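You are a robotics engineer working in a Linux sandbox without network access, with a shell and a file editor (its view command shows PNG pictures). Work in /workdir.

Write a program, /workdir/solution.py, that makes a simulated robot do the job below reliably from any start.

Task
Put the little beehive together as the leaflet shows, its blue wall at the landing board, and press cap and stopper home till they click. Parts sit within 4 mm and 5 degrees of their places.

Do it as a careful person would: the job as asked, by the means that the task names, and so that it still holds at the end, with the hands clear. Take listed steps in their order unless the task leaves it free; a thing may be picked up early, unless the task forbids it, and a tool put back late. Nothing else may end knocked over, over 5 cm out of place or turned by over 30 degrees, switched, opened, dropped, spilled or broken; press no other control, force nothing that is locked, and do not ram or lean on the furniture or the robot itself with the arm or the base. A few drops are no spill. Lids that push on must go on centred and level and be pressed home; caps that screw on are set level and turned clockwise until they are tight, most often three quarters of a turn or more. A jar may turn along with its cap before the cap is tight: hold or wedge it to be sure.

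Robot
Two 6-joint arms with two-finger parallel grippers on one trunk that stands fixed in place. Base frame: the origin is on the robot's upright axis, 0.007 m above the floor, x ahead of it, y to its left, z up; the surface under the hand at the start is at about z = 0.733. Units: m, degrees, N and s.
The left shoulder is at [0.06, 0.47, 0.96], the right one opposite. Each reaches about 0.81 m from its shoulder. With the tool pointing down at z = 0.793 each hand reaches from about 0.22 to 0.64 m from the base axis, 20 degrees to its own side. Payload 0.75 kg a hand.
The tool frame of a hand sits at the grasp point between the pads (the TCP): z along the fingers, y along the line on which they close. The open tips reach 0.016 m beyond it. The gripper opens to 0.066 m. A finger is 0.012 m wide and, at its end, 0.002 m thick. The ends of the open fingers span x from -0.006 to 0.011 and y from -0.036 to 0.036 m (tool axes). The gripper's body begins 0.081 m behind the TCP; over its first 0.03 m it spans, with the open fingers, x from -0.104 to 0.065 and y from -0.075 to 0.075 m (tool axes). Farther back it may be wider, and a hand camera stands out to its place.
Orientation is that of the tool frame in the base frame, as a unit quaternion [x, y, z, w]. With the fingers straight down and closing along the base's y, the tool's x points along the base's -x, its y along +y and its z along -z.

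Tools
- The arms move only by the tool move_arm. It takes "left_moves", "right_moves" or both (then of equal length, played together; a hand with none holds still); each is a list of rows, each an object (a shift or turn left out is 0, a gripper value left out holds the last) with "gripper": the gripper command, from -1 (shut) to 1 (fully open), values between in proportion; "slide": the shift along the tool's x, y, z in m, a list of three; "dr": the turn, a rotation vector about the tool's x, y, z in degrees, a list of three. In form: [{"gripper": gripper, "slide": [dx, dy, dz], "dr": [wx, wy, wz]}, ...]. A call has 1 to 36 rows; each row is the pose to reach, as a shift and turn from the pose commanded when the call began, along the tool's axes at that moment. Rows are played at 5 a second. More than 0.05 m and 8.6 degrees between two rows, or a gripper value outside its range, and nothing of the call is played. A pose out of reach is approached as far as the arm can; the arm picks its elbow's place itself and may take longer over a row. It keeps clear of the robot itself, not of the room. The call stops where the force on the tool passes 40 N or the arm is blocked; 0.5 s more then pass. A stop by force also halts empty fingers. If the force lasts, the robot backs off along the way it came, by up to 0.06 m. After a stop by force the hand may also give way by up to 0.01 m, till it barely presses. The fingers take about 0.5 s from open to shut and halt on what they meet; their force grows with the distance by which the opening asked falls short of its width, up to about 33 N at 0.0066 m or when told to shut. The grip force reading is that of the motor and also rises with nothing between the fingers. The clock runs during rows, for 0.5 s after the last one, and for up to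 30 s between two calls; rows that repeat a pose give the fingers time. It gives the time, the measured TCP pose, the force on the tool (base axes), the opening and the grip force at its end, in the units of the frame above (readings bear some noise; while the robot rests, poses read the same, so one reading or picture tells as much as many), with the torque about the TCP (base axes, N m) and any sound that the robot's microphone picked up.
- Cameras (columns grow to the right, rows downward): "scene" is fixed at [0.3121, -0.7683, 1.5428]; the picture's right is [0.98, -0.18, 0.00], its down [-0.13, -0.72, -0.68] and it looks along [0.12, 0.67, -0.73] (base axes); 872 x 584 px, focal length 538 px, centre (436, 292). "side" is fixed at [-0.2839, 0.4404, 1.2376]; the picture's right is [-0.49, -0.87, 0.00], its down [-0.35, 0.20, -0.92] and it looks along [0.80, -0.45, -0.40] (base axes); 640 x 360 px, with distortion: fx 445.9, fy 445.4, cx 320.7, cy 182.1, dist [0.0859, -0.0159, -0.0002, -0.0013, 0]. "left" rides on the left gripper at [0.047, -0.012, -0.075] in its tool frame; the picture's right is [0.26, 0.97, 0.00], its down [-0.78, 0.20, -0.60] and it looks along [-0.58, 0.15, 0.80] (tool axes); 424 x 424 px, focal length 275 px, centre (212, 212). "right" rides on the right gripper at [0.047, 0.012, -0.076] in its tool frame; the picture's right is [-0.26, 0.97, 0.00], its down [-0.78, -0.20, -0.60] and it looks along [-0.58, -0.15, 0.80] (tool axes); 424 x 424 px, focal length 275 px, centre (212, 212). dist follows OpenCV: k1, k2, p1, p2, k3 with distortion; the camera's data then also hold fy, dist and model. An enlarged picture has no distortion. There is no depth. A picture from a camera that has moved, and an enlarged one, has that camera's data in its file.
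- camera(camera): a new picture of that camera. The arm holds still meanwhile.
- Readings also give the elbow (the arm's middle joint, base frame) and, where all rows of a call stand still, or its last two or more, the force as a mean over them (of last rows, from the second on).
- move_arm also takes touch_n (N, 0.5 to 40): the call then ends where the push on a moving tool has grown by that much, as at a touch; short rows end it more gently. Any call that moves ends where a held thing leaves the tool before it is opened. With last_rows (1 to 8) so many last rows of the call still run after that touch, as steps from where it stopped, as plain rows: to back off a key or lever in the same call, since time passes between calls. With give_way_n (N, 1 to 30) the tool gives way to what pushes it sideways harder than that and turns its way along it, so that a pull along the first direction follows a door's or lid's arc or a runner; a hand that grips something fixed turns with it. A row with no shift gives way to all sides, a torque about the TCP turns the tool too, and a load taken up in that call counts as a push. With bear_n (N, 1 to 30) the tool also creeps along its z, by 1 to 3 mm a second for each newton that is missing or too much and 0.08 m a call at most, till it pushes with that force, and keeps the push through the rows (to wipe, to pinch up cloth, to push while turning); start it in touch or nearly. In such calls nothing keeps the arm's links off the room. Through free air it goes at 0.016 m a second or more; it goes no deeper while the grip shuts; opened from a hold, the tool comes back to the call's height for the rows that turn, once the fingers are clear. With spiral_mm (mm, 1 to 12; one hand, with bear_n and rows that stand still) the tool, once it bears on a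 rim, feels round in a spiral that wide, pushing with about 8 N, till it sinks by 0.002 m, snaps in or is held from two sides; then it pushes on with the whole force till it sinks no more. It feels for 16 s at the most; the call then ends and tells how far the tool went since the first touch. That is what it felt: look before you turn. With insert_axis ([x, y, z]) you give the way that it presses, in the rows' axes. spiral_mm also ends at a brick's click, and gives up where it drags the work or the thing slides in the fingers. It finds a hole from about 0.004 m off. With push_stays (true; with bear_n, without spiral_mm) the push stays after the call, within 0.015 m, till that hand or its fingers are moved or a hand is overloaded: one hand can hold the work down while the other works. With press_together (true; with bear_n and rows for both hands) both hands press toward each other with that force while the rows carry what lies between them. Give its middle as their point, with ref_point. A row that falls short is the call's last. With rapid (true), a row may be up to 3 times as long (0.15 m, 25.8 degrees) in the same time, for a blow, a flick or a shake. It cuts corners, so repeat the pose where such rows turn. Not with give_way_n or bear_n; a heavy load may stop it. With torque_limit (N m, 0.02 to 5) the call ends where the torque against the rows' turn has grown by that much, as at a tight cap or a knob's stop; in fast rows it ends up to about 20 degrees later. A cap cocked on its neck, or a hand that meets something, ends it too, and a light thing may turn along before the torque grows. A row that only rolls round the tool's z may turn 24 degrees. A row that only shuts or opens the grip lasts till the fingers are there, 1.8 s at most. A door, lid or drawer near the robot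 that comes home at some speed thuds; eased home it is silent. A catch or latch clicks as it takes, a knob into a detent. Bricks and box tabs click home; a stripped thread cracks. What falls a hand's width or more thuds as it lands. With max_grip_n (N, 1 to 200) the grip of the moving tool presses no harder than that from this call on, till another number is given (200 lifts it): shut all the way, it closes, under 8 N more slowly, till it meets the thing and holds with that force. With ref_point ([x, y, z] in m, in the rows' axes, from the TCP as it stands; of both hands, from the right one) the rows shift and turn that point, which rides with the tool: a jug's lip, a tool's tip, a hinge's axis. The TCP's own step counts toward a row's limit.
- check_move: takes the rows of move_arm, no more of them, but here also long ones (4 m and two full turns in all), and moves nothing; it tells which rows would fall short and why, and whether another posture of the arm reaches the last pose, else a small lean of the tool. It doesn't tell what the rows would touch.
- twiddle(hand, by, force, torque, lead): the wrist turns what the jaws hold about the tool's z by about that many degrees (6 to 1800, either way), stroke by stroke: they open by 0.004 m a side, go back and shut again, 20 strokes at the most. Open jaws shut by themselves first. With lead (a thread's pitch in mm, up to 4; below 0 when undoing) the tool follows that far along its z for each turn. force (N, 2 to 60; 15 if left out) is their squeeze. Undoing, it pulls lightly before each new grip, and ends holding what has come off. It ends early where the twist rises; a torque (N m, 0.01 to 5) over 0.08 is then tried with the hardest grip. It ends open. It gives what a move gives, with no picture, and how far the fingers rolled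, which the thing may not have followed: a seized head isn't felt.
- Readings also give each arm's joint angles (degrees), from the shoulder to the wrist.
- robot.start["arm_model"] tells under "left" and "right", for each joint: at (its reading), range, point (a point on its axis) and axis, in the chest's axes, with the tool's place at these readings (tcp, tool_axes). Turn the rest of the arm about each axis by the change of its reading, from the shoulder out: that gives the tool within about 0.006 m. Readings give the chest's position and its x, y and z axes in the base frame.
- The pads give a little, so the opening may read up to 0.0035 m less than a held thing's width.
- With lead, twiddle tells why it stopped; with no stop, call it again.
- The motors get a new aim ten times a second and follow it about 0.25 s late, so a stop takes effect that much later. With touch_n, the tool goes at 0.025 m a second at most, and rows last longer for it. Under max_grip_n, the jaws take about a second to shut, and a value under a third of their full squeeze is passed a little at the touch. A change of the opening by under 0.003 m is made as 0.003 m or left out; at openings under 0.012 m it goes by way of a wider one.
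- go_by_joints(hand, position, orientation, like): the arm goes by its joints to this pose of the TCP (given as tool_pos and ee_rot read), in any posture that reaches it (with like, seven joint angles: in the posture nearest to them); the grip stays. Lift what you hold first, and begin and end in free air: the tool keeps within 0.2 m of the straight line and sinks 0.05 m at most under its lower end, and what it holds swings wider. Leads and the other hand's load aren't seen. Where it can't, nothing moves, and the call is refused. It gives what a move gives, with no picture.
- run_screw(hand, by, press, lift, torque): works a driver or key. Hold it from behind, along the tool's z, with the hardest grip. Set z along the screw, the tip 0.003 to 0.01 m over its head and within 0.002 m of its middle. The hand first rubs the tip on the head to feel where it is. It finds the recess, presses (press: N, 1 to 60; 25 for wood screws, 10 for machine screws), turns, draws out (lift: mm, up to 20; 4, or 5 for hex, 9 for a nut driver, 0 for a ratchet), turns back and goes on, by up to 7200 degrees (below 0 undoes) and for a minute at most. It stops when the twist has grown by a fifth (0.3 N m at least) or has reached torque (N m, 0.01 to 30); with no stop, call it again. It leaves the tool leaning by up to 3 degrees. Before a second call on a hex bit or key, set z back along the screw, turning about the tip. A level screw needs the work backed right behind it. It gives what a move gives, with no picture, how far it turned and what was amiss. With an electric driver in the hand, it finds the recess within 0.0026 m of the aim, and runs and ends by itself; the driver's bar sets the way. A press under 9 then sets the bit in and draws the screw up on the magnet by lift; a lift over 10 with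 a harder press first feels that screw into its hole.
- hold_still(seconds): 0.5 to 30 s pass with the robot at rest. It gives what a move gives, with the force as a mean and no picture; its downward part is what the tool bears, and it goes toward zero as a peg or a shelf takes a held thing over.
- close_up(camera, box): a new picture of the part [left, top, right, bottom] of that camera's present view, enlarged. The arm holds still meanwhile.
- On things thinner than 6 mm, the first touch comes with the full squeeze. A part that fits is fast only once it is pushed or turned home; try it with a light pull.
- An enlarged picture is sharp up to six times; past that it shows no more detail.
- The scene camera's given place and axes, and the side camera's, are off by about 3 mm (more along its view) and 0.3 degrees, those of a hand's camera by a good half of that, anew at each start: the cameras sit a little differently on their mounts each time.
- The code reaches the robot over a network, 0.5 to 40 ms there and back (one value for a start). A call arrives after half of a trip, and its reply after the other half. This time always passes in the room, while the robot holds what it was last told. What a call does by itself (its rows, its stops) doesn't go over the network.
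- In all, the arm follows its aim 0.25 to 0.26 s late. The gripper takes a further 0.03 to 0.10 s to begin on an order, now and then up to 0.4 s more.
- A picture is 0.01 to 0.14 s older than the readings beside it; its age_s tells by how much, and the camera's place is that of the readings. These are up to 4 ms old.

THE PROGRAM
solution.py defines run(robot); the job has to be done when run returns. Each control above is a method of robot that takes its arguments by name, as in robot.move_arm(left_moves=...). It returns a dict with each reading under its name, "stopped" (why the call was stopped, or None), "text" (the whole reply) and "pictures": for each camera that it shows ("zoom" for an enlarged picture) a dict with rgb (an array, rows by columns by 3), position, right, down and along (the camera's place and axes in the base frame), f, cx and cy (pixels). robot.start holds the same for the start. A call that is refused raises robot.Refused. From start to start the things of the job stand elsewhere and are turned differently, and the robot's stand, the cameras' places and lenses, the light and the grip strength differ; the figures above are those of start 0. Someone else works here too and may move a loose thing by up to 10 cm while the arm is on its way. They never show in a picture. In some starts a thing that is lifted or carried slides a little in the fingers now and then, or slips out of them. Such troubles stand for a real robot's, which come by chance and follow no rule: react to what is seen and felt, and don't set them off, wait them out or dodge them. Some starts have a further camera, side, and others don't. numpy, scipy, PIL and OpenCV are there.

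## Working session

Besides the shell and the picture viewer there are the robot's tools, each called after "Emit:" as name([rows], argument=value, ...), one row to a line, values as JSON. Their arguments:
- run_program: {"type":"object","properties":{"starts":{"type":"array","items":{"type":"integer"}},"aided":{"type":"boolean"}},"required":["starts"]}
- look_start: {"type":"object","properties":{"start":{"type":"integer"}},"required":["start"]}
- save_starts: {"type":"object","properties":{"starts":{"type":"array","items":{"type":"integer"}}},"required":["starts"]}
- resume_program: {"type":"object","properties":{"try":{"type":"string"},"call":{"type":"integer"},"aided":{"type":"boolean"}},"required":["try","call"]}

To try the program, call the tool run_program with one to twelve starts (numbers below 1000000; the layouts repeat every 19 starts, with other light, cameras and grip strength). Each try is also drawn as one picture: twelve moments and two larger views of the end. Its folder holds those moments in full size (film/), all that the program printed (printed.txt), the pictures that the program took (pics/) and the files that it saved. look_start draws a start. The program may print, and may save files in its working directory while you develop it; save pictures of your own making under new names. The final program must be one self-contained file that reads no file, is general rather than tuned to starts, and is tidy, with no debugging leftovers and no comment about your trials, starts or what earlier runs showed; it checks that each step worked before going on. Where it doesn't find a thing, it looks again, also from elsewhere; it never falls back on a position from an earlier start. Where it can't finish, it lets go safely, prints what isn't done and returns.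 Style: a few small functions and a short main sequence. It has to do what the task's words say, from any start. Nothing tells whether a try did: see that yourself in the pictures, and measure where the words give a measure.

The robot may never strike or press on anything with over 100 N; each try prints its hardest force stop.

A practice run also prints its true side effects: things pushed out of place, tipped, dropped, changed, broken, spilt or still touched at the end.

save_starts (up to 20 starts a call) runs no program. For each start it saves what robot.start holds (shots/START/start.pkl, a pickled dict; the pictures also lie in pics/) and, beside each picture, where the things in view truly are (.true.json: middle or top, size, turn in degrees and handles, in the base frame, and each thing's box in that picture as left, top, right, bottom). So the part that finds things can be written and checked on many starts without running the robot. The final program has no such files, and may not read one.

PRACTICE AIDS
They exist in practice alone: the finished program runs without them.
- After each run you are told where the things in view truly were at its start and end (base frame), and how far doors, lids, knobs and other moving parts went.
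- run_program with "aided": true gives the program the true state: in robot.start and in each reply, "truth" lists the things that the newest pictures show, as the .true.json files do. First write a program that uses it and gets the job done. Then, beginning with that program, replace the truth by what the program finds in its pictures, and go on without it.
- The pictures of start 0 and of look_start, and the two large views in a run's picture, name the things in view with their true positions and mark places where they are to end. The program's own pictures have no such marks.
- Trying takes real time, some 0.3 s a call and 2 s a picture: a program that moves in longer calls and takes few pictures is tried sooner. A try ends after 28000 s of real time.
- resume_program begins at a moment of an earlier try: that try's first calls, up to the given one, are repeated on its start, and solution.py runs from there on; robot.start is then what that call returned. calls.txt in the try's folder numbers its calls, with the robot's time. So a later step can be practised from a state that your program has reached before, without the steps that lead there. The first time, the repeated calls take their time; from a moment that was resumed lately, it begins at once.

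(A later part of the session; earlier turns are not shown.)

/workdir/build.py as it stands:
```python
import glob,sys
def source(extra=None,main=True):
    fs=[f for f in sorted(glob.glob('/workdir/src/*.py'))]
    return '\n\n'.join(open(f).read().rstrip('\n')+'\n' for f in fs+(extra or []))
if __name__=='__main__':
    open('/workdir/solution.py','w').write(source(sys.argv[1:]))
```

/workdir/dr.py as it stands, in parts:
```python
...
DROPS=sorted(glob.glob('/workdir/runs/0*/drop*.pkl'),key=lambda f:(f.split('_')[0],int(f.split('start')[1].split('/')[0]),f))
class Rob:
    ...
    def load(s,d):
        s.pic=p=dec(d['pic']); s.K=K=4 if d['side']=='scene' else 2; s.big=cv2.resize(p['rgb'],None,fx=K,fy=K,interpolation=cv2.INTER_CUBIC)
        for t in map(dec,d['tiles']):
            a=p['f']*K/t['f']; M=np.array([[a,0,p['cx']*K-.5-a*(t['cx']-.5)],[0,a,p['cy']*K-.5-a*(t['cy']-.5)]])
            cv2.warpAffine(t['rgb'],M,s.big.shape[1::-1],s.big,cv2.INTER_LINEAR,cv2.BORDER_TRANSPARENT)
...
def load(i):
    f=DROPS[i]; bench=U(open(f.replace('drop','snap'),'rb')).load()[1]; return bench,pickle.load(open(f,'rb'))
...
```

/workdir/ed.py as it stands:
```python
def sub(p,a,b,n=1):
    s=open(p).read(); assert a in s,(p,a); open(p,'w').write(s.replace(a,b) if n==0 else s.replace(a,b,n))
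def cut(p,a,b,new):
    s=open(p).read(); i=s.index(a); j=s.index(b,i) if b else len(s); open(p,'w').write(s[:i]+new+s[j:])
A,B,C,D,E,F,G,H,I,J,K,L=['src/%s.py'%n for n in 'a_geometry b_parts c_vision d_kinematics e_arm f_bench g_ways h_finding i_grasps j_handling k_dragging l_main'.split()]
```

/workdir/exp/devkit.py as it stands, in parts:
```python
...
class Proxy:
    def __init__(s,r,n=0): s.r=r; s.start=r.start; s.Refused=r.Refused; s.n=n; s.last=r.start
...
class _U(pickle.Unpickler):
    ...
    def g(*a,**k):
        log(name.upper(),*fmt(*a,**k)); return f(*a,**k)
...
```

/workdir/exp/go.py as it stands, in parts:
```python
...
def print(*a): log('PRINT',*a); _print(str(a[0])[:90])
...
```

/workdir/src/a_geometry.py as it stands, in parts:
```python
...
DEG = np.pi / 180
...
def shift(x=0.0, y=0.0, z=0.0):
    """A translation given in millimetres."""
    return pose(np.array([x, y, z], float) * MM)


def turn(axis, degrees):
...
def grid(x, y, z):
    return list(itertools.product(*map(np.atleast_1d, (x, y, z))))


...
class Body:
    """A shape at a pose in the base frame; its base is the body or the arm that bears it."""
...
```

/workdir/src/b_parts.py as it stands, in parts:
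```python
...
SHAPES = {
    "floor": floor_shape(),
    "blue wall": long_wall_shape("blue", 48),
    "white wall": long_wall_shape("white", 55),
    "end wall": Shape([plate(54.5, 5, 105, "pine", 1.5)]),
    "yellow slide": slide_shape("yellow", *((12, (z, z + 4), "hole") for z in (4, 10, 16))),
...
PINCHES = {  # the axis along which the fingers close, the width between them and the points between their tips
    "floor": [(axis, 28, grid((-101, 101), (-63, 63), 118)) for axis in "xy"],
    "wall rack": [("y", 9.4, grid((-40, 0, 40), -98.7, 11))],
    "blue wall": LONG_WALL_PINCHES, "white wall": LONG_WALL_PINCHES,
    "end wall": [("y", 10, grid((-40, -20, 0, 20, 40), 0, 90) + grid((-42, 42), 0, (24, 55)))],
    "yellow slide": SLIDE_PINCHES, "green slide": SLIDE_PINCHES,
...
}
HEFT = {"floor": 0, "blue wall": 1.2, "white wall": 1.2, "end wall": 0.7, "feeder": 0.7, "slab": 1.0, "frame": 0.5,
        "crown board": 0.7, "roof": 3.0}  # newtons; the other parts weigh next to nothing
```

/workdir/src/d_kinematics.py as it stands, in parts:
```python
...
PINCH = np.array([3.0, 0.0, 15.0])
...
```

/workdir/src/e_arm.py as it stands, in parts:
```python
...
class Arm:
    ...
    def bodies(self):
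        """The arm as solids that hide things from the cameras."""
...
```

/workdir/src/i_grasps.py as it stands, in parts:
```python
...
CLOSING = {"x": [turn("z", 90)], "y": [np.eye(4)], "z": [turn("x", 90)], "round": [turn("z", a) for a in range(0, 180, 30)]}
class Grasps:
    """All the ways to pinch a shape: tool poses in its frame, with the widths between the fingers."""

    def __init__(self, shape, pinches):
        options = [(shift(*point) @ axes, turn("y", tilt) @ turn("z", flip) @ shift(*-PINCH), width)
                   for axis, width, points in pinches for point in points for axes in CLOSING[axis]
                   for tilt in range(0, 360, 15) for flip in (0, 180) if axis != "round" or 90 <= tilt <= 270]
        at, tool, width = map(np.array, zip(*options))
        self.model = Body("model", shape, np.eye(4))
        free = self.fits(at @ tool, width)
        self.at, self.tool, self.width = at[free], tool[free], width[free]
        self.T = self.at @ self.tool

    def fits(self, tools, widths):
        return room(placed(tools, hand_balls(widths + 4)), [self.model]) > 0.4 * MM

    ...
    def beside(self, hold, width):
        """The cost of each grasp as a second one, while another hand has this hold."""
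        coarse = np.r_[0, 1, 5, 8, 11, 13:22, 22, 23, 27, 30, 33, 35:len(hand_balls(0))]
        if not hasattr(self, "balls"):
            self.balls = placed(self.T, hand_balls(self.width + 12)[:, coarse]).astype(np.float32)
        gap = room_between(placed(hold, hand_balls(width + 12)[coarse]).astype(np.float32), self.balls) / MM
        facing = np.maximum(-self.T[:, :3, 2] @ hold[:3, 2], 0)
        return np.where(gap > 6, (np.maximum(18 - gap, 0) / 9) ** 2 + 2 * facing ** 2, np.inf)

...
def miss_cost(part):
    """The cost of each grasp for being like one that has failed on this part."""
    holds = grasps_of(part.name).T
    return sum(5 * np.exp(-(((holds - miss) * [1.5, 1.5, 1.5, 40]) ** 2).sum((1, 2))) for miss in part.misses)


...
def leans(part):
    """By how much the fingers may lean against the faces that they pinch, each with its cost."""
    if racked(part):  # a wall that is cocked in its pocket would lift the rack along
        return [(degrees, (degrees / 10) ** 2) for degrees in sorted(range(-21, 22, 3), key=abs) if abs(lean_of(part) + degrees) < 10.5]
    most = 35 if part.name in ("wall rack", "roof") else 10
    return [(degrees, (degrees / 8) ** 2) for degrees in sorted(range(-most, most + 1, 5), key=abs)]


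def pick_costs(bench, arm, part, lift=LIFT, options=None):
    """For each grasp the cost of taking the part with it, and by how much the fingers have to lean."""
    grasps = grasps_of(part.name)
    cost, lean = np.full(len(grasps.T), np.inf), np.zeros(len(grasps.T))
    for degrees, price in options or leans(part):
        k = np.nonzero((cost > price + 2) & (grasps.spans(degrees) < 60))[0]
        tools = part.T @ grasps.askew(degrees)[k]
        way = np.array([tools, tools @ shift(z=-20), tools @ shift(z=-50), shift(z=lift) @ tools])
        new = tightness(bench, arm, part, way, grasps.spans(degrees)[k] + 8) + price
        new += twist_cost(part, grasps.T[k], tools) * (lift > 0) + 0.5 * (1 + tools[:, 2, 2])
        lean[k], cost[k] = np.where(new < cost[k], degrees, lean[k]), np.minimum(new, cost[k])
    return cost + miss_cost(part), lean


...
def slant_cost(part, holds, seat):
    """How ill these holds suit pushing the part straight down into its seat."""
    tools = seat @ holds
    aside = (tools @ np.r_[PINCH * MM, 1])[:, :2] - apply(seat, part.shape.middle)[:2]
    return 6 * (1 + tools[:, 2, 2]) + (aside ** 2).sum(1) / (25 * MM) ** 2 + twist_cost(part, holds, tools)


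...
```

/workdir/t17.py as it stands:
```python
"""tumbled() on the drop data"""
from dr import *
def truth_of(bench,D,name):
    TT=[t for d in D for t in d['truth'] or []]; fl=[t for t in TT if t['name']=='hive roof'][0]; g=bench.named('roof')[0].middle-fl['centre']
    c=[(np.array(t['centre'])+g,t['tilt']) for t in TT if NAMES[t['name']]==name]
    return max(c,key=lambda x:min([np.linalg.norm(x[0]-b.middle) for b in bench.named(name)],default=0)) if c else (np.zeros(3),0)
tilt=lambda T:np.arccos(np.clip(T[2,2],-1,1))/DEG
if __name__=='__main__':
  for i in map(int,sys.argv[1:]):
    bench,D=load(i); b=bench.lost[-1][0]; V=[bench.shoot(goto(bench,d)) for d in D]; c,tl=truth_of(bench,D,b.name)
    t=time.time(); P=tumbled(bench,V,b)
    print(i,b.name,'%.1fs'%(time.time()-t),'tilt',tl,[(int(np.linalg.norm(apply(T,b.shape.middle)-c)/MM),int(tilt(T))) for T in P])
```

```bash
cd /workdir && cat src/k_dragging.py; cat exp/go.py; cat exp/devkit.py
```

```text
# ---------------------------------------------------------------- drawing things within reach

FOOTING = {"floor": 115, "wall rack": 90, "roof": 120}  # how far the friction under a thing reaches from its middle (mm)
OUT_OF_REACH, PULL_COST, BARRED, STEPS = 25, 3, 500, 26
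WEDGING = (18, 25, 32, 39)  # fingers that lean so far wedge a wall in its rack, so that it does not climb out


def wrists(tools):
    return tools[..., :3, 3] - HAND_LENGTH * tools[..., :3, 2]


@functools.cache
def placing_needs(place):
    """Where over the floor a wrist may be to set a part in, and at what cost."""
    part, grasps = Body(place.name, SHAPES[place.name], np.eye(4)), grasps_of(place.name)
    hive = [Body("floor", SHAPES["floor"], np.eye(4))]
    hive += [Body(done.name, SHAPES[done.name], done.seats[0]) for done in LEAFLET[:LEAFLET.index(place)]]
    hands, options = hand_balls(grasps.width + 5), []
    for seat in place.seats[:2]:
        cost = slant_cost(part, grasps.T, seat) + nearness_cost(placed(shift(z=place.drop) @ seat @ grasps.T, hands), hive)
        options.append(np.c_[wrists(shift(z=place.entry + HOVER) @ seat @ grasps.T), cost][cost < cost.min() + 5])
    return np.unique(np.vstack(options).round(3), axis=0)


def picking_needs(bench, part, ground, options=None, chosen=True):
    """Where over its ground a wrist may be to pinch a part, and at what cost."""
    grasps, needs = grasps_of(part.name), []
    for degrees, price in options or leans(part):
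        k = np.isfinite(grasps.spans(degrees)) & chosen
        tools, hands = part.T @ grasps.askew(degrees)[k], hand_balls(grasps.spans(degrees)[k] + 8)
        cost = nearness_cost(placed(tools, hands), [bench.table, *(b for b in bench.group(ground) if b is not part)])
        cost += 2 * price + twist_cost(part, grasps.T[k], tools) * (not options) + 4 * (1 + tools[:, 2, 2]) ** 2
        needs.append(np.c_[wrists(inv(ground.T) @ tools), cost][cost < 2 * OUT_OF_REACH])
    return np.unique(np.vstack(needs).round(3), axis=0)


def reach_cost(arms, needs, poses):
    """For each pose of a level ground, how hard it is for the arms to meet all these needs."""
    if len(poses) > 2000:
        return np.concatenate([reach_cost(arms, needs, half) for half in np.array_split(poses, 2)])
    shoulders = np.array([arm.shoulder for arm in arms]) - poses[:, None, :3, 3]
    shoulders, total = np.float32(shoulders @ poses[:, :3, :3]), 0
    for options in map(np.float32, needs):
        at = options[:, :3]
        span = np.sqrt((shoulders ** 2).sum(2)[..., None] + (at ** 2).sum(1) - 2 * shoulders @ at.T)
        span += 2.3 * np.maximum(shoulders[:1, :, 2:] - at[:, 2] + 0.02, 0) ** 2  # the upper arm does not go below the level
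        over = np.maximum(span - 0.545, 0)
        total += (options[:, 3] + np.where(span < 0.592, (over / 0.028) ** 2, OUT_OF_REACH + 300 * (over - 0.04))).min((1, 2), initial=1e4)
    return total


class Handle:
    """A place by which an arm can drag a thing, with all its grips and the cost of taking each of them now."""

    def __init__(self, bench, ground, arm, part, options, costs, here):
        grasps = grasps_of(part.name)
        self.arm, self.part, self.point = arm, part, (inv(ground.T) @ part.T @ grasps.at[here.argmax()])[:3, 3]
        fitting = np.isfinite([grasps.spans(lean) for lean, _ in options]) & here
        self.costs, self.grips = costs[fitting], [(k, options[j][0]) for j, k in zip(*np.nonzero(fitting))]
        self.holds = np.vstack([inv(ground.T) @ part.T @ grasps.askew(lean)[k] for (lean, _), k in zip(options, fitting)])
        self.needs = picking_needs(bench, part, ground, options, here)

    def best_grip(self, poses, obstacles):
        """The best grip to begin with, how many of these poses it reaches, and how many all grips together reach."""
        postures = backward(self.arm.shoulder, poses @ self.holds[:, None])
        clear = np.isfinite(strain(postures))
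        clear[clear] = room(self.arm.balls(postures[clear], 30), obstacles) > 8 * MM
        reached = np.cumprod(clear, 1).sum(1)
        best = np.argmin(self.costs + (reached < len(poses)) * PULL_COST + 10 / (reached + 0.01))
        return (self.arm, self.part, *self.grips[best]), reached[best], np.cumprod(clear.sum(0) > 2).sum()


def drag_handles(bench, ground):
    """The best places by which a thing can be dragged."""
    parts, found = [body for body in bench.group(ground) if body.name.endswith(("floor", "roof", "wall", "rack", "board"))], []
    for part, arm in itertools.product(parts, bench.arms):
        options, places = [(degrees, price / 3) for degrees, price in leans(part)], grasps_of(part.name).at[:, :3, 3]
        if racked(part):
            options = [(int(sign * slant - lean_of(part)), (slant - WEDGING[0]) / 3) for slant in WEDGING for sign in (-1, 1)]
        costs = np.array([pick_costs(bench, arm, part, 0, [option])[0] for option in options])
        for here in (places == np.unique(places, axis=0)[:, None]).all(2):
            found.append((costs[:, here].min(), arm, part, options, costs, here))
    return [Handle(bench, ground, *rest) for cost, *rest in sorted(found, key=first)[:10] if np.isfinite(cost)]


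def spots(poses, points):
    """Where over the table these points of a stack of frames are, as complex numbers."""
    return ((poses[..., :2, :3] @ points[..., None])[..., 0] + poses[..., :2, 3]) @ [1, 1j]


def drawn(ground, poses, points, steps):
    """The poses that a thing comes to when a point of it is drawn by a short step."""
    hand = spots(poses, points)
    lever = hand - spots(poses, ground.shape.centre)
    swing = (lever.conj() * steps).imag / ((FOOTING[ground.name] * MM) ** 2 + np.abs(lever) ** 2)
    origin, M = hand * (1 - np.exp(1j * swing)) + steps, np.zeros_like(poses) + np.eye(4)
    M[..., :3, :3], M[..., 0, 3], M[..., 1, 3] = about("z", swing), origin.real, origin.imag
    return M @ poses


def trail(ground, point, steps):
    return np.array(list(itertools.accumulate(steps, lambda T, step: drawn(ground, T, point, step), initial=ground.T))[1:])


class Hindrances:
    """The things on the table and the mat's edge (None), as a dragged thing meets them, with the price of each."""

    def __init__(self, bench, ground, movable):
        self.rim = outline(ground.shape, ground.T)
        self.bodies = [None, *(body for body in bench.resting(*bench.group(ground)) if not body.base)]
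        maps = [distances(footprint(body.shape, [body.T])) if body else bench.mat_room() for body in self.bodies]
        self.maps = np.int8(np.clip(np.stack(maps, -1), -99, 99))
        self.prices = np.array([3 + min(least_pick_cost(bench, body), BARRED) + (body.shape.radius / (38 * MM)) ** 2
                                if body in movable else BARRED for body in self.bodies])
        self.elbow_room = [40 if body in movable and body.shape.radius < 0.1 else 0 for body in self.bodies]
        self.at_first = self.gaps(ground.T)

    def gaps(self, poses):
        return self.maps[cells(placed(np.float32(poses), self.rim))].min(-2)

    def met(self, poses, step):
        """Which of them are in the way to these poses, and which would be too near if the thing stayed there."""
        gaps = self.gaps(poses)
        return gaps < np.minimum(self.at_first - 4 + step / 2, 12), gaps < np.minimum(self.at_first - 4, self.elbow_room)


def spread_drags(ground, handles, hindrances, random):
    """Grows the ways to drag a thing step by step. Gives for each pose its handle, its way, its cost and what has to go."""
    choice = np.repeat(np.arange(len(handles)), 12)
    poses, course = np.tile(ground.T, (len(choice), 1, 1)), np.arange(len(choice)) * 30 * DEG
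    struck, ways = np.zeros((len(choice), 1), bool), np.zeros((len(choice), STEPS), int)
    points, effort, seen = np.array([handle.point for handle in handles]), np.zeros(len(choice)), np.zeros(0)
    toil = PULL_COST + (points - ground.shape.middle)[choice, 2] / (60 * MM)
    for step in range(STEPS):
        k = np.repeat(np.arange(len(choice)), 12000 // max(len(choice), 1))
        choice, course, effort, ways = choice[k], course[k] + random.normal(0, 0.35, len(k)), effort[k], ways[k]
        poses = drawn(ground, poses[k], points[choice], 15 * MM * np.exp(1j * course))
        middles, (passing, staying) = spots(poses, ground.shape.middle), hindrances.met(poses, step)
        pushing = np.cos(course - np.angle(middles - spots(poses, points[choice])))
        struck, toil = struck[k] | passing, toil[k] + 0.1 + 0.04 * step + 0.3 * np.maximum(pushing, 0)
        yaws, prices = np.arctan2(poses[:, 1, 0], poses[:, 0, 0]), struck @ hindrances.prices
        marks = np.c_[middles.real, middles.imag, yaws, course, choice, prices] / [0.01, 0.01, 0.08, 1.5, 1, 5]
        marks = np.rint(marks) @ 200.0 ** np.arange(6)
        k = np.argsort(toil + 0.3 * effort)
        k = k[np.unique(marks[k], return_index=True)[1]]
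        k = random.permutation(k[(prices[k] < BARRED) & ~np.isin(marks[k], seen)])[:4000]
        for j, handle in enumerate(handles):
            mine = k[choice[k] == j]
            effort[mine] = np.maximum(effort[mine], reach_cost([handle.arm], [handle.needs], poses[mine]))
        k = k[effort[k] < OUT_OF_REACH]
        choice, course, effort, ways, poses, struck, toil = (values[k] for values in (choice, course, effort, ways, poses, struck, toil))
        ways[:, step:], seen = len(seen) + np.arange(len(k))[:, None], np.r_[seen, marks[k]]
        yield poses, choice, ways, toil + 0.3 * effort + (struck | staying[k]) @ hindrances.prices, struck | staying[k]


def later_pick_cost(bench, part, site):
    """How hard a part will be to pick up once the hive stands at this site."""
    later = copy.copy(bench)
    later.bodies = [Body("hive", HIVE, site), *(body for body in bench.bodies if body.name not in ("floor", part.name))]
    return least_pick_cost(later, part)


class Goal:
    """What a thing is dragged for: a quick estimate of what its poses cost, and a check of the pose that it has."""

    def __init__(self, ground, estimate, enough, check=lambda: 0):
        self.ground, self.estimate, self.enough, self.check = ground, estimate, enough, check

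    def cost(self, bench, T):
        group, now = bench.group(self.ground), self.ground.T
        move(group, T)
        checked = self.check()
        move(group, now)
        return max(checked, self.estimate(T[None])[0])


def plan_drag(bench, goal, movable):
    """The best way to drag a thing; None if there is no need or no gain.

    Gives the first grip, the poses of the whole way, how many of them that grip reaches, and the loose things in the way.
    """
    ground, now = goal.ground, goal.cost(bench, goal.ground.T)
    if now < goal.enough or not (handles := drag_handles(bench, ground)):
        return None
    hindrances = Hindrances(bench, ground, movable)
    poses, choice, ways, cost, struck = map(np.concatenate, zip(*spread_drags(ground, handles, hindrances, bench.random)))
    after = goal.estimate(poses)
    near = lambda k: np.linalg.norm((poses - poses[k])[:, :2, ::3] * [0.15, 1], axis=(1, 2)) < 22 * MM
    for _ in range(120):
        if (cost + after).min(initial=now) >= 0.9 * now:
            break
        end = np.argmin(cost + after)
        way, loose = np.unique(ways[end]), list(itertools.compress(hindrances.bodies, struck[end]))
        grip, reached, covered = handles[choice[end]].best_grip(poses[way], [TRUNK, *bench.resting(*bench.group(ground), *loose)])
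        if (stuck := max(covered, reached) if reached > 1 else reached) < len(way):
            cost[(near(way[stuck])[ways] if stuck > 2 else ways == way[stuck]).any(1) & (choice == choice[end])] = np.inf
        elif (truly := goal.cost(bench, poses[end])) > after[end] + 2:
            after = np.maximum(after, truly * near(end))
        else:
            log('   drag plan', ground.name, 'merit %.1f from %.1f' % (truly, now), offset(ground.T, poses[end])[[0, 1, 5]] * SC[[0, 1, 5]], reached, 'of', len(way), 'try', _, len(poses), [b.name for b in loose])
            return grip, poses[way], reached, loose
    return None


def pull(arm, ground, holds, stage, lead):
    """Takes the finger tips through some spots, by the first of the holds that reaches; gives where the thing should get to."""
    start, handle = spots(arm.T, PINCH * MM), apply(holds[0], PINCH * MM)
    steps = np.diff([start, *stage])
    ahead = start - spots(ground.T, handle) + lead * steps / np.abs(steps)
    tools = np.array([pose((at.real, at.imag, -MM)) for at in ahead]) @ trail(ground, handle, steps) @ holds[:, None]
    tools = tools[np.argmin(np.maximum(np.linalg.norm(wrists(tools) - arm.shoulder, axis=2).max(1), 0.59))]
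    arm.follow([arm.joints_for(T) for a, b in zip([arm.T, *tools], tools) for T in line(a, b, 8, 4)], free=False)
    log('   pulled', arm.force, 'gap', arm.gap, 'lead', lead * 1e3, 'short', np.round((stage[-1] - spots(arm.T, PINCH * MM)) * 1e3))
    arm.follow([arm.q], free=False)
    end = spots(arm.T, PINCH * MM)
    short = ((stage[-1] - end) * abs(steps[-1]) / steps[-1]).real
    return trail(ground, handle, np.full(4, (end - start) / 4))[-1], np.clip(lead + 0.8 * short, 0, 25 * MM)


def drag(bench, ground, grip, poses):
    """Pinches a thing and draws it over the mat by stages, looking after each; the wrist turns along with it."""
    arm, part, k, lean = grip
    grasps, lead = grasps_of(part.name), 5 * MM
    park(bench, bench.other(arm))
    slant = lean_of(part) + lean if racked(part) else lean
    pinch(bench, arm, part, k, lean)
    slants = np.linspace(np.copysign(WEDGING[0], slant), slant, 5) - lean_of(part) if racked(part) else np.linspace(0, slant, 5)
    holds = inv(ground.T) @ part.T @ np.array([grasps.askew(degrees)[k] for degrees in slants])
    handle = apply(holds[0], PINCH * MM)
    slips = ([shift(y=y) for y in (0, -15, 15, -30, 30)] if racked(part)
             else [pose(handle) @ turn("z", yaw) @ pose(-handle) for yaw in (0, -4, 4)])
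    for done, stage in enumerate(np.split(spots(poses, handle), range(2, len(poses), 4))):
        ahead = np.array([ground.T, *trail(ground, handle, np.diff([spots(ground.T, handle), *stage]))])
        spare = room(placed(ahead, ground.shape.balls), bench.resting(*bench.group(ground)), 7 * MM)
        if done and spare.min() < spare[0] - 3 * MM:
            break
        T, lead = pull(arm, ground, holds, stage, lead)
        locate(bench, ground, [T @ slip for slip in slips])
    let_go(bench, arm, part)
    locate(bench, ground, [ground.T @ slip for slip in slips])
    log('   DRAGGED', offset(poses[-1], ground.T) * SC)


# ---------------------------------------------------------------- making room

def free_seats(bench, arm, part, attitude, swept):
    """Poses on the bare mat, clear of the swept area and apart from each other, that suit a part, with their costs."""
    taken = np.any([footprint(body.shape, [body.T]) for body in bench.resting(part)], 0)
    spare = np.minimum(np.minimum(distances(swept) - 10, distances(taken)), bench.mat_room() - 15 + part.shape.radius / (6 * MM))
< truncated lines 250-261 >
...] * 3 + [1]), axis=(1, 2)) < 40 * MM] = np.inf


def waiting_place(bench, part, swept, site):
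    """The spot on the table from which a part can best be fetched later, with the cost of putting it there."""
    grasps, best = grasps_of(part.name), (np.inf, None)
    attitudes = [max(lying(part.shape), key=lambda T: T[2, :3] @ part.T[2, :3]), attitudes_of(part.name, fallen=False)[0]]
    builder = min(bench.arms, key=lambda arm: np.linalg.norm(arm.shoulder - site[:3, 3]))
    for arm in [part.base] if part.base in bench.arms else [builder, bench.other(builder)]:
        holds, widths, picks = ((arm.hold[None], np.array([arm.gap]), np.zeros(1)) if arm.held is part
                                else (grasps.T, grasps.width, pick_costs(bench, arm, part)[0]))
        picks += HAND_OVER_COST * (arm is not builder)
        few = picks < picks.min() + 6
        for cost, seat in itertools.chain(*(free_seats(bench, arm, part, attitude, swept) for attitude in attitudes)):
            if cost + picks.min() < best[0]:
                place = Place(part.name, [seat], entry=10)
                cost += (picks[few] + place_costs(bench, arm, part, place, holds[few], widths[few])[0]).min()
                if cost < best[0]:
                    best = min(best, (cost + later_pick_cost(bench, Body(part.name, part.shape, seat), site), place), key=first)
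    return best


def set_aside(bench, part, swept, site):
    """Gets a loose thing out of the swept area and out of the hive's shadow; tells whether it was moved."""
    cost, place = waiting_place(bench, part, swept, site)
    if part.name == "roof" and not part.base and cost > 8:
        goal, away = picking_goal(bench, part, site), distances(swept)
        overlap = lambda poses: np.maximum(20 - away[cells(placed(np.float32(poses), outline(part.shape, part.T)))].min(1), 0)
        if bring(bench, Goal(part, lambda poses: goal.estimate(poses) + 2 * overlap(poses), 10, goal.check), swept):
            return True
    if place:
        put_down(bench, fetch(bench, part, place), place)
    return place is not None


def fetch_hemmed_in(bench, swept, site):
    """Moves the loose parts that would be much harder to get at once the hive stands at this site."""
    for part in bench.loose():
        if later_pick_cost(bench, part, site) > least_pick_cost(bench, part) + 5:
            set_aside(bench, part, swept, site)


def bring(bench, goal, reserved=False):
    """Drags a thing, in as many pulls as are of use, to where its pose has the least cost; tells whether it was moved."""
    ground, movable, moved = goal.ground, bench.loose(), False
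    for _ in range(8):
        if not (plan := plan_drag(bench, goal, movable)):
            break
        grip, poses, reached, loose = plan
        swept, site = footprint(ground.shape, poses) | reserved, poses[-1] if ground is bench.floor else bench.floor.T
        for part in sorted(loose, key=lambda body: (body.shape.radius < 0.1, body.name == "roof", least_pick_cost(bench, body))):
            if not set_aside(bench, part, swept, site):
                movable.remove(part)
                break
        else:
            if ground is bench.floor:
                fetch_hemmed_in(bench, swept, site)
            drag(bench, ground, grip, poses[:reached])
            moved = True
    return moved


def picking_goal(bench, ground, site):
    """To get at the roof, or at all the walls in their rack, with the hive at this site."""
    parts = bench.group(ground)[1:] or [ground]
    needs = [picking_needs(bench, part, ground) for part in parts]
    ground.home = ground.T if ground.home is None else ground.home
    return Goal(ground, lambda poses: reach_cost(bench.arms, needs, poses) + racked(parts[0]) * straying_cost(ground, poses), 10,
                lambda: sum(min(later_pick_cost(bench, part, site), OUT_OF_REACH) for part in parts))


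def rack_way(bench):
    """A map of where the wall rack would be drawn if the hive were out of the way."""
    without = copy.copy(bench)
    without.bodies = bench.resting(bench.floor)
    plans = [plan_drag(without, picking_goal(without, rack, np.eye(4)), without.loose()) for rack in bench.named("wall rack")]
    return footprint(SHAPES["wall rack"], [T for plan in plans if plan for T in plan[1]])


def bring_hive(bench, part, place):
    """Sees to it that the arms get to the hive's empty places, this one above all, and to the parts round it."""
    floor, needs = bench.floor, [placing_needs(empty) for empty in LEAFLET if not empty.part]
    reach = lambda poses: 1.5 * reach_cost(bench.arms, needs, poses)
    check = lambda: 2 * min(OUT_OF_REACH, *map(np.min, onward_costs(bench, part, place, 0).values()))
    if len(bench.group(floor)) > 1:
        bring(bench, Goal(floor, reach, 1.8 * OUT_OF_REACH, check))
    else:
        away = distances(rack_way(bench))
        bring(bench, Goal(floor, lambda poses: reach(poses) + np.maximum(160 - away[cells(poses[:, :3, 3])], 0) / 2, 26, check))
        fetch_hemmed_in(bench, footprint(floor.shape, [floor.T]), floor.T)


def draw_clear(bench, part):
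    """Presses on a flat part that the fingers cannot get round, and draws it to where they can."""
    others, mat, ends = bench.resting(part), bench.mat_room(), []
    for length, angle in itertools.product((25, 45, 70), range(0, 360, 30)):
        way = np.array(line(part.T, shift(*turn("z", angle)[:3, 0] * length) @ part.T, 5, 5))
        spare = room(placed(np.array([part.T, *way]), part.shape.balls), others, 5 * MM)
        if spare.min() > spare[0] - MM and mat[cells(apply(way[-1], part.shape.middle))] > 15:
            moved = Body(part.name, part.shape, way[-1])
            ends.append((later_pick_cost(bench, moved, bench.floor.T) + length / 100, way[-1] @ inv(part.T)))
    cost, step = min(ends, key=first, default=(np.inf, None))
    if cost + PULL_COST < least_pick_cost(bench, part):
        tools = np.array([pose(top_of(part), T[:3, :3]) @ shift(*-PINCH) for T in meeting_poses()[:300]])
        costs = np.array([tightness(bench, arm, part, np.array([tools, step @ tools, shift(z=30) @ tools]), np.zeros(len(tools)))
                          for arm in bench.arms]) + 5 * (1 + tools[:, 2, 2])
        if np.isfinite(costs.min()):
            arm = bench.arms[costs.min(1).argmin()]
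            park(bench, bench.other(arm))
            touch_top(bench, arm, part, tools[costs.min(0).argmin(), :3, :3])
            pressed = shift(z=-6) @ arm.T
            arm.follow([arm.joints_for(T) for T in (pressed, *line(pressed, step @ pressed, 5, 5))], free=False)
            arm.glide(shift(z=30) @ arm.T)
            locate(bench, part, line(part.T, step @ part.T, 15, 5)[::-1])


def bring_part(bench, part):
    """Gets a part to where it can be picked up."""
    ground = part.base or part
    if ground not in bench.arms and ground.name in ("wall rack", "roof"):
        bring(bench, picking_goal(bench, ground, bench.floor.T))
    if not part.base and least_pick_cost(bench, part) > 8:
        draw_clear(bench, part)


def straying_cost(body, poses):
    """The cost of leaving a thing that is no part of the hive away from where it stood."""
    away = np.linalg.norm((poses - body.home) @ np.r_[body.shape.middle, 1], axis=1) / (30 * MM)
    turned = np.linalg.norm((poses - body.home)[:, :2, 0], axis=1) / (18 * DEG)
    excess = np.maximum(np.maximum(away, turned) - 1, 0)
    return np.minimum(12 * excess, 4) + 0.3 * excess


def put_rack_back(bench):
    """Slides the emptied wall rack back to where it stood."""
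    for rack in bench.named("wall rack"):
        if rack.home is not None:
            bring(bench, Goal(rack, lambda poses: 10 * straying_cost(rack, poses), 35))
RES=None
UPTO=17
_run,_Bench,_fill,_survey=run,Bench,fill,survey
_wrap('set_aside',lambda b,p,*s:(p.name,)); _wrap('recover',lambda b:()); _wrap('touch_top',lambda b,a,p,t:(p.name,t[:,2]))
_print=print
def print(*a): log('PRINT',*a); _print(str(a[0])[:90])
def fill(bench,place):
    if place.part: return
    snap(bench,f'FILL {LEAFLET.index(place)} {place.name}'); _fill(bench,place)
def run(robot):
    bench=begin(robot,RES)
    try:
        if RES or persist(bench,survey):
            for place in LEAFLET[:UPTO]:
                if not persist(bench,fill,place): break
        snap(bench,'TIDY')
        for step in (empty_hands,put_rack_back,stand_back): persist(bench,step)
        snap(bench,'END')
        print('missing %s'%[p.name for p in LEAFLET if not p.part][:3])
    except Exception: log('CRASH',traceback.format_exc()); snap(bench,'crash'); raise
import pickle,time,os,sys,traceback
np.set_printoptions(precision=1,suppress=True,linewidth=220)
SC=np.array([1e3]*3+[1/DEG]*3)
_T0=time.time()
def log(*a):
    with open('log.txt','a') as f: __import__('builtins').print(f'[{PX.n if PX else 0} {time.time()-_T0:.0f}]',*a,file=f)
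PX=None
class Proxy:
    def __init__(s,r,n=0): s.r=r; s.start=r.start; s.Refused=r.Refused; s.n=n; s.last=r.start
    def __getattr__(s,k):
        if k.startswith('__'): raise AttributeError(k)
        def f(**kw):
            s.n+=1; o=getattr(s.r,k)(**kw)
            if 'clock' in o: s.last=o
            extra=[l for l in o['text'].split('\n') if l and 'joints allow' not in l and not l.startswith(('clock','left_','right_','chest','stops so far'))]
            if extra and k not in('camera','close_up'): log(k,extra)
            return o
        return f
NAMES={'hive floor':'floor','blue front wall':'blue wall','white back wall':'white wall','end wall':'end wall','yellow entrance slide':'yellow slide','green vent slide':'green slide','comb frame':'frame','black feeder':'feeder','sugar slab':'slab','crown board':'crown board','queen cage':'cage','hive roof':'roof'}
def from_truth(bench,TT):
    B=[]
    for t in TT:
        n=NAMES[t['name']]; S=SHAPES[n]
        B.append(Body(n,S,pose(t['centre'])@turn('z',t['yaw'])@turn('x',-90 if t['tilt']==90 else t['tilt'])@pose(-S.middle)))
    g=lambda n:[b for b in B if b.name==n][0]
    wr=Body('wall rack',SHAPES['wall rack'],g('blue wall').T@shift(z=-6)); fr=Body('frame rack',SHAPES['frame rack'],g('slab').T@shift(z=-6))
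    bench.table.T=shift(z=g('floor').T[2,3]/MM)
    for b in B:
        if 'wall' in b.name: b.base=wr
        if b.name in('frame','slab','feeder') and b.T[2,3]>bench.table.T[2,3]+0.003: b.base=fr
    bench.bodies=B+[wr,fr]
def overlay(view,bodies,others=(),k=1,spacing=4):
    im=cv2.resize(view.rgb,None,fx=k,fy=k,interpolation=cv2.INTER_CUBIC)
    px=visible_edges(view,bodies,others,spacing)[1]
    for p in (px+0.5)*k-0.5: cv2.circle(im,(int(p[0]*16),int(p[1]*16)),8,(255,0,255),-1,cv2.LINE_AA,4)
    return im
_shoot,_look=Bench.shoot,Bench.look
SHOTS=[]
def shoot_(s,*a,**k):
    v=_shoot(s,*a,**k); SHOTS.append(v); return v
def slim(v): return dict(rgb=cv2.imencode('.png',v.rgb)[1],T=v.T,f=v.f,c=v.centre)
def look_(s,part,*a,**k):
    SHOTS.clear(); b4={o:o.T for o in s.arms}; P={b:b.T for b in s.bodies}; t=time.process_time()
    sup=_look(s,part,*a,**k)
    log('look',part.name,'%.2f/%d'%sup[part],'moved',offset(P[part],part.T)*SC,*[f'{o.side} {offset(b4[o],o.T)*SC}' for o in s.arms if np.abs(offset(b4[o],o.T)*SC).max()>0.5],len(SHOTS),'views','all %.2f'%(sum(a*n for a,n in sup.values())/max(1,sum(n for a,n in sup.values()))),'cpu %.1f'%(time.process_time()-t))
    rb=[b for arm in s.arms for b in arm.bodies()]
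    pickle.dump(dict(views=[slim(v) for v in SHOTS],bodies=[(b.name,b.T,P[b]) for b in s.bodies],part=s.bodies.index(part),robot=[(b.name,b.T) for b in rb],truth=PX.last.get('truth')),open(f'look{PX.n:04d}.pkl','wb'))
    return sup
Bench.shoot,Bench.look=shoot_,look_
_settle=Arm.settle
def settle_(s,T,*a,**k):
    n=PX.n; r=_settle(s,T,*a,**k); log('settle',s.side,PX.n-n,'calls miss %.2f'%r,offset(s.T,T)*SC); return r
Arm.settle=settle_
class _P(pickle.Pickler):
    def persistent_id(s,o):
        if isinstance(o,Proxy): return 'robot'
        if isinstance(o,Shape): return next((k for k,v in {**SHAPES,'TABLE':TABLE}.items() if v is o))
        if isinstance(o,type) and globals().get(o.__name__) is o: return 'class '+o.__name__
class _U(pickle.Unpickler):
    def persistent_load(s,k): return PX if k=='robot' else globals()[k[6:]] if k.startswith('class ') else {**SHAPES,'TABLE':TABLE}[k]
def snap(bench,tag=''):
    log('SNAP',tag,'call',PX.n,'clock',PX.last['clock']); _P(open(f'snap{PX.n:04d}.pkl','wb')).dump((PX.n,bench,[(p.base,p.part) for p in LEAFLET]))
def begin(robot,resume=None):
    global PX
    PX=Proxy(robot)
    if resume:
        PX.n,bench,L=_U(open(resume,'rb')).load()
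        for p,l in zip(LEAFLET,L): p.base,p.part=l
        return bench
    return Bench(PX)
def state(arm,tag,T=None): log(tag,arm.side,'gap %.1f'%arm.gap,'F',arm.force,'grip',PX.last[arm.side+'_grasp_force'],'' if T is None else offset(arm.T,T)*SC)
_find=Search.go_on
def find(s,owner,view):
    t=time.process_time(); m=_find(s,owner,view); b=s.body
    log('find',b.name,owner.side,m,'%.2f'%s.merit,b.middle*1e3,'%.0f'%heading(b.T),'tilt %.0f'%(np.arccos(np.clip(b.T[2,2],-1,1))/DEG),'cpu %.1f'%(time.process_time()-t)); return m
Search.go_on=find
_glance=Bench.glance
def dump(s,P=None,part=0):
    rb=[b for arm in s.arms for b in arm.bodies()]
    pickle.dump(dict(views=[slim(v) for v in SHOTS],bodies=[(b.name,b.T,(P or {}).get(b,b.T)) for b in s.bodies],part=part,robot=[(b.name,b.T) for b in rb],truth=PX.last.get('truth')),open(f'look{PX.n:04d}.pkl','wb'))
def glance_(s,o):
    SHOTS.clear(); b4=getattr(o,'T',None); v=_glance(s,o)
    log('glance',o.side,'' if b4 is None else offset(b4,o.T)*SC); dump(s); return v
Bench.glance=glance_
def _wrap(name,fmt):
    f=globals()[name]
    def g(*a,**k):
        log(name.upper(),*fmt(*a,**k)); return f(*a,**k)
    globals()[name]=g
def _gd(G): return f'at {apply(G,PINCH*MM)*1e3} z {G[:3,2]} y {G[:3,1]}'
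_wrap('pinch',lambda b,arm,part,k,lean=0:(arm.side,part.name,'lean %d'%lean,_gd(G:=grasps_of(part.name).askew(lean)[k]),grasps_of(part.name).spans(lean)[k],'q',backward(arm.shoulder,part.T@G)/DEG))
_wrap('seize',lambda arm,part,at:(arm.side,'gap %.1f'%arm.gap))
_wrap('set_in',lambda b,arm,pl:(arm.side,pl.name,_gd(arm.hold)))
def lay_truth(bench):
    from_truth(bench,PX.start['truth']); F=pickle.load(open('/workdir/v/floors.pkl','rb')); n=min(F,key=lambda k:np.linalg.norm(F[k]-bench.named('floor')[0].middle))
    for k,T in pickle.load(open('/workdir/v/lay.pkl','rb'))[n].items(): bench.bodies.append(Body(k,SHAPES[k],T))
_follow=Arm.follow
def follow_(s,postures,gap=None,free=True):
    d=dict(side=s.side,q0=s.q.copy(),aim0=s.aim,postures=np.array(postures),bands=s.friction.bands.copy(),free=free,held=s.held and s.held.name,sh=s.shoulder)
    r=_follow(s,postures,gap,free)
    d.update(n=PX.n,q1=s.q.copy(),aim=s.aim,ja=PX.last.get(s.side+'_joint angles'),F=s.force)
    with open('follow.pkl','ab') as f: pickle.dump(d,f)
    return r
Arm.follow=follow_
```

```bash
cd /workdir && cp -r src old/src_ctx9a && cat t18.py && cat dr.py && cat par2 && cat mock2.py | head -70
```

```text
"""whole search on the drop data"""
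from t17 import *
prev=[]
for i in map(int,sys.argv[1:]):
    bench,D=load(i); b=bench.lost[-1][0]; bench.bodies+=[p for f,p in prev if f==DROPS[i].split('/')[-2]]; c,tl=truth_of(bench,D,b.name); t=time.time(); S=Search(bench,[b],True); M=[]
    for d in D:
        o=goto(bench,d); done=S.go_on(o,bench.shoot(o)); M.append(int(100*S.merit)); sc=[s for m,s,T in getattr(S,'dbg',[]) if np.allclose(T,b.T)]; M[-1]='%d/%d'%(M[-1],100*sc[0]) if sc else str(M[-1])
        if done: break
    print(i,b.name,'%.0fs'%(time.time()-t),*M,done,'slot' if b.base else '','err',int(np.linalg.norm(b.middle-c)/MM),'tilt',int(tilt(b.T)),tl,'pick %.1f'%least_pick_cost(bench,b),flush=True)
    if os.getenv('V'): print([(int(100*m),int(100*s),int(np.linalg.norm(apply(T,b.shape.middle)-c)/MM),int(tilt(T))) for m,s,T in S.dbg])
    if S.merit>LIKELY: prev.append((DROPS[i].split('/')[-2],b))
    pickle.dump((b.T,b.base and b.base.name,S.merit),open(f'v/drop{i}.pkl','wb'))
    Z=S.pictures_of([b],o); im=overlay(Z[-1],[b],bench.bodies) if Z else np.zeros((9,9,3),np.uint8); h,w=im.shape[:2]
    im=cv2.resize(im[:,(w-h)//2:(w+h)//2],(250,250),interpolation=cv2.INTER_AREA); cv2.putText(im,'%d %s'%(i,b.name),(3,14),0,.5,(255,255,0),1); Image.fromarray(im).save('v/d%02d.png'%i)
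"""offline drop data"""
from dev import *
import dev,os
G=dev.__dict__
dec=lambda p:{**p,'rgb':cv2.imdecode(p['rgb'],1)}
DROPS=sorted(glob.glob('/workdir/runs/0*/drop*.pkl'),key=lambda f:(f.split('_')[0],int(f.split('start')[1].split('/')[0]),f))
class Rob:
    Refused=KeyError
    def load(s,d):
        s.pic=p=dec(d['pic']); s.K=K=4 if d['side']=='scene' else 2; s.big=cv2.resize(p['rgb'],None,fx=K,fy=K,interpolation=cv2.INTER_CUBIC)
        for t in map(dec,d['tiles']):
            a=p['f']*K/t['f']; M=np.array([[a,0,p['cx']*K-.5-a*(t['cx']-.5)],[0,a,p['cy']*K-.5-a*(t['cy']-.5)]])
            cv2.warpAffine(t['rgb'],M,s.big.shape[1::-1],s.big,cv2.INTER_LINEAR,cv2.BORDER_TRANSPARENT)
    def camera(s,camera): return dict(pictures={camera:s.pic})
    def close_up(s,camera,box):
        p=s.pic; h,w=p['rgb'].shape[:2]; l,t,r,b=box; z=min(w/(r-l),h/(b-t),1.5*s.K)
        im=cv2.resize(s.big[t*s.K:b*s.K,l*s.K:r*s.K],None,fx=z/s.K,fy=z/s.K,interpolation=cv2.INTER_AREA if z<s.K else cv2.INTER_CUBIC)
        return dict(pictures={'zoom':{**p,'rgb':im,'f':p['f']*z,'cx':(p['cx']-l)*z,'cy':(p['cy']-t)*z}})
class U(pickle.Unpickler):
    def persistent_load(s,k): return ROB if k=='robot' else G[k[6:]] if k.startswith('class ') else {**SHAPES,'TABLE':TABLE}[k]
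ROB=Rob()
def load(i):
    f=DROPS[i]; bench=U(open(f.replace('drop','snap'),'rb')).load()[1]; return bench,pickle.load(open(f,'rb'))
def goto(bench,d):
    for a,e in zip(bench.arms,d['errors']): a.errors=e.copy(); a.note(d['reading'])
    ROB.load(d); return {'scene':bench,'left':bench.arms[0],'right':bench.arms[1]}[d['side']]
if __name__=='__main__':
    ims=[]
    for i in range(len(DROPS)):
        bench,D=load(i); im=cv2.resize(dec(D[2]['tiles'][0])['rgb'],(250,250),interpolation=cv2.INTER_AREA); cv2.putText(im,'%d s%s %s'%(i,DROPS[i].split('start')[1].split('/')[0],bench.lost[-1][0].name),(3,14),0,.5,(255,255,0),1); ims.append(im)
    mont(ims,'v/a.jpg',8,1)
#!/bin/bash
export OMP_NUM_THREADS=1 OPENBLAS_NUM_THREADS=1
timeout 550 python3 $1 $(seq 0 14) > /tmp/a.txt 2>&1 & timeout 550 python3 $1 $(seq 15 30) > /tmp/b.txt 2>&1; wait; cat /tmp/a.txt /tmp/b.txt
"""mock run from an offline survey: python3 mock2.py N"""
import sys,os,pickle,numpy as np
import sb
from mock import Mock
n=int(sys.argv[1]); src=sb.bench_sv(n)
G={'__name__':'sol'}; exec(compile(open('solution.py').read(),'solution.py','exec'),G)
r=src.robot; d=f'/tmp/mock{n}'; os.makedirs(d,exist_ok=True); os.chdir(d); os.system('rm -f *')
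G['fit']=lambda v,b,*a,**k:{x:(0.5,200) for x in b}
def survey(bench):
    bench.bodies=[G['Body'](b.name,G['SHAPES'][b.name],b.T) for b in src.bodies]; bench.mat=src.mat; bench.table.T=src.table.T
    for b,s in zip(bench.bodies,src.bodies): b.base=s.base and bench.bodies[src.bodies.index(s.base)]
G['survey']=survey
_p=G['pinch']
def p(b,arm,part,k,lean=0): r.width[arm.side]=(G['grasps_of'](part.name).width[k]-0.7)/1e3; return _p(b,arm,part,k,lean)
G['pinch']=p
_b=G['bear_down']
def bd(arm,limit): _b(arm,limit); arm.clicked=limit>30
G['bear_down']=bd
G['run'](r)
```

```bash
cd /workdir && cat > /tmp/e.py <<'EOF'
from ed import *
sub(B,'''HEFT = {''','''LEDGE_PINCHES = [("z", 8.5, grid((-35, 0, 35), 8, 82.5)), ("x", 56.8, grid(0, -8, 40))]
SHALLOW_PINCHES = {  # for parts that lie flat
    "blue wall": LEDGE_PINCHES, "white wall": LEDGE_PINCHES,
    "feeder": [("z", 8.6, grid((-2, 2), (-53, 53), 80.7)), ("y", 3, grid(0, (-44.5, 44.5), 80))],
    "frame": [("z", 8.6, grid((-4.5, 4.5), (-28, 0, 28), 80.7)), ("y", 6, grid((-4, 4), (-43, 43), (20, 50)))],
}
HEFT = {''')
sub(I,'''    def __init__(self, shape, pinches):
        options = [(shift(*point) @ axes, turn("y", tilt) @ turn("z", flip) @ shift(*-PINCH), width)
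                   for axis, width, points in pinches for point in points for axes in CLOSING[axis]
                   for tilt in range(0, 360, 15) for flip in (0, 180) if axis != "round" or 90 <= tilt <= 270]
        at, tool, width = map(np.array, zip(*options))
        self.model = Body("model", shape, np.eye(4))
        free = self.fits(at @ tool, width)
        self.at, self.tool, self.width = at[free], tool[free], width[free]
''','''    def __init__(self, name):
        options = [(shift(*point) @ axes, turn("y", tilt) @ turn("z", flip) @ shift(*-PINCH), width, price)
                   for pinches, price in ((PINCHES, 0), (SHALLOW_PINCHES, 4))
                   for axis, width, points in pinches.get(name, ()) for point in points for axes in CLOSING[axis]
                   for tilt in range(0, 360, 15) for flip in (0, 180)]
        at, tool, width, price = map(np.array, zip(*options))
        self.model = Body(name, SHAPES[name], np.eye(4))
        free = self.fits(at @ tool, width)
        self.at, self.tool, self.width, self.price = at[free], tool[free], width[free], price[free]
''')
sub(I,'''(np.maximum(18 - gap, 0) / 9) ** 2 + 2 * facing ** 2, np.inf)''','''(np.maximum(18 - gap, 0) / 9) ** 2 + 2 * facing ** 2 + self.price, np.inf)''')
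sub(I,'''@functools.cache
def grasps_of(name):
    return Grasps(SHAPES[name], PINCHES[name])
''','''grasps_of = functools.cache(Grasps)
''')
sub(I,'''    return cost + miss_cost(part), lean''','''    return cost + grasps.price + miss_cost(part), lean''')
sub(I,'''    most = 35 if part.name in ("wall rack", "roof") else 10
''','''    most = 35 if part.name in ("wall rack", "roof") else 10 if part.T[2, 2] > 0.99 else 25
''')
sub(K,'''        cost += 2 * price + twist_cost''','''        cost += 2 * price + grasps.price[k] + twist_cost''')
sub(K,'''        cost = slant_cost(part, grasps.T, seat) + nearness''','''        cost = grasps.price + slant_cost(part, grasps.T, seat) + nearness''')
EOF
PYTHONPATH=$PYTHONPATH:/workdir python3 /tmp/e.py && cat > /tmp/t.py <<'EOF'
from dr import *
for n in SHAPES:
    if n in PINCHES: g=grasps_of(n); print(n,len(g.T),int((g.price>0).sum()),end='; ')
print()
for i in range(len(DROPS)):
    bench,D=load(i); b=bench.lost[-1][0]; T,base,m=pickle.load(open(f'v/drop{i}.pkl','rb')); b.T=T; bench.bodies.append(b)
    P=[pick_costs(bench,a,b) for a in bench.arms]; c,l=min(P,key=lambda p:p[0].min()); k=c.argmin(); g=grasps_of(b.name)
    print(i,b.name,base,'merit %.2f'%m,(b.middle*1e3).round(),'tilt %d'%(np.arccos(T[2,2].clip(-1,1))/DEG),'pick %.1f'%c.min(),l[k],g.width[k],(g.at[k][:3,3]*1e3).round())
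EOF
export OMP_NUM_THREADS=1 OPENBLAS_NUM_THREADS=1; python3 build.py exp/devkit.py exp/go.py; PYTHONPATH=$PYTHONPATH:/workdir python3 /tmp/t.py
```

```text
floor 218 0; blue wall 178 24; white wall 178 24; end wall 268 0; yellow slide 446 0; green slide 446 0; feeder 390 88; slab 390 0; frame 366 52; crown board 138 0; cage 164 0; stopper 96 0; cap 96 0; roof 74 0; wall rack 46 0; 
0 blue wall wall rack merit 0.58 [585. 265. 786.] tilt 0 pick 0.1 0.0 10.0 [ 0.  0. 95.]
1 frame None merit 0.19 [350. 332. 774.] tilt 59 pick inf 0.0 19.0 [  0. -40.  77.]
2 crown board None merit 0.43 [ 388. -105.  765.] tilt 0 pick 0.0 0.0 13.4 [20.  0. 12.]
3 white wall wall rack merit 0.32 [618. 535. 806.] tilt 8 pick 1.0 5.0 10.0 [ 0.  0. 95.]
4 frame None merit 0.36 [428. 640. 754.] tilt 87 pick 4.1 0.0 6.0 [ -4. -43.  50.]
5 stopper None merit 0.16 [734. 174. 756.] tilt 3 pick inf 0.0 25 [ 0.  0. 11.]
6 end wall wall rack merit 0.33 [585. -26. 797.] tilt 0 pick 1.5 0.0 10 [-40.   0.  90.]
7 slab None merit 0.29 [395. -37. 788.] tilt 42 pick inf 0.0 15.2 [  0. -27.  68.]
8 cage None merit 0.42 [402. -88. 749.] tilt 82 pick 3.2 0.0 26.2 [ 0.  0. 57.]
9 end wall wall rack merit 0.55 [621. 180. 796.] tilt 9 pick 5.0 15.0 10 [-40.   0.  90.]
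10 frame None merit 0.27 [509. 274. 799.] tilt 66 pick 0.0 0.0 19.0 [  0. -40.  77.]
11 crown board None merit 0.39 [ 362. -147.  755.] tilt 169 pick inf 0.0 13.4 [ 20. -15.  12.]
12 blue wall None merit 0.33 [630. 189. 799.] tilt 31 pick 5.0 5.0 10.0 [-78.   0.  20.]
13 feeder None merit 0.44 [413. 193. 792.] tilt 36 pick 3.9 5.0 24.0 [ 0.  0. 78.]
14 green slide None merit 0.39 [470. -50. 740.] tilt 77 pick 0.1 0.0 44.0 [ 0. -2. 40.]
15 white wall wall rack merit 0.28 [686.   2. 795.] tilt 8 pick 13.4 20.0 10.0 [70.  0. 95.]
16 slab None merit 0.36 [376. -24. 791.] tilt 14 pick 0.0 0.0 15.2 [  0. -13.  68.]
17 cap None merit 0.24 [469.  16. 746.] tilt 149 pick 2.4 0.0 21.2 [0. 0. 7.]
18 end wall None merit 0.23 [603. 107. 810.] tilt 22 pick inf 0.0 10 [-40.   0.  90.]
19 feeder None merit 0.08 [435.  57. 783.] tilt 174 pick 10.5 -20.0 24.0 [ 0. 34. 14.]
20 white wall None merit 0.28 [726. 214. 755.] tilt 99 pick inf 0.0 10.0 [-70.   0.  95.]
21 frame None merit 0.00 [417. 284. 785.] tilt 1 pick 1.2 0.0 19.0 [ 0.  0. 77.]
22 green slide None merit 0.30 [328.  19. 744.] tilt 86 pick 12.8 25.0 3.0 [-15.  -2.  27.]
23 end wall None merit 0.25 [482. 237. 777.] tilt 32 pick 4.2 0.0 10 [20.  0. 90.]
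24 feeder None merit 0.26 [522. 134. 759.] tilt 90 pick inf 0.0 24.0 [  0. -34.  78.]
25 cap None merit 0.14 [457.  22. 742.] tilt 96 pick 9.1 20.0 21.2 [0. 0. 7.]
26 blue wall None merit 0.36 [402. 107. 767.] tilt 72 pick 6.1 0.0 56.8 [ 0. -8. 40.]
27 frame None merit 0.26 [349. 332. 804.] tilt 24 pick 13.1 -25.0 19.0 [  0. -40.  77.]
28 cage None merit 0.34 [402. -39. 762.] tilt 82 pick 12.9 -25.0 26.2 [ 0.  0. 57.]
29 end wall None merit 0.36 [469.  47. 769.] tilt 89 pick 13.5 25.0 10 [-40.   0.  90.]
30 frame None merit 0.40 [429.  40. 791.] tilt 84 pick 4.1 0.0 8.6 [ 5.  0. 81.]
```

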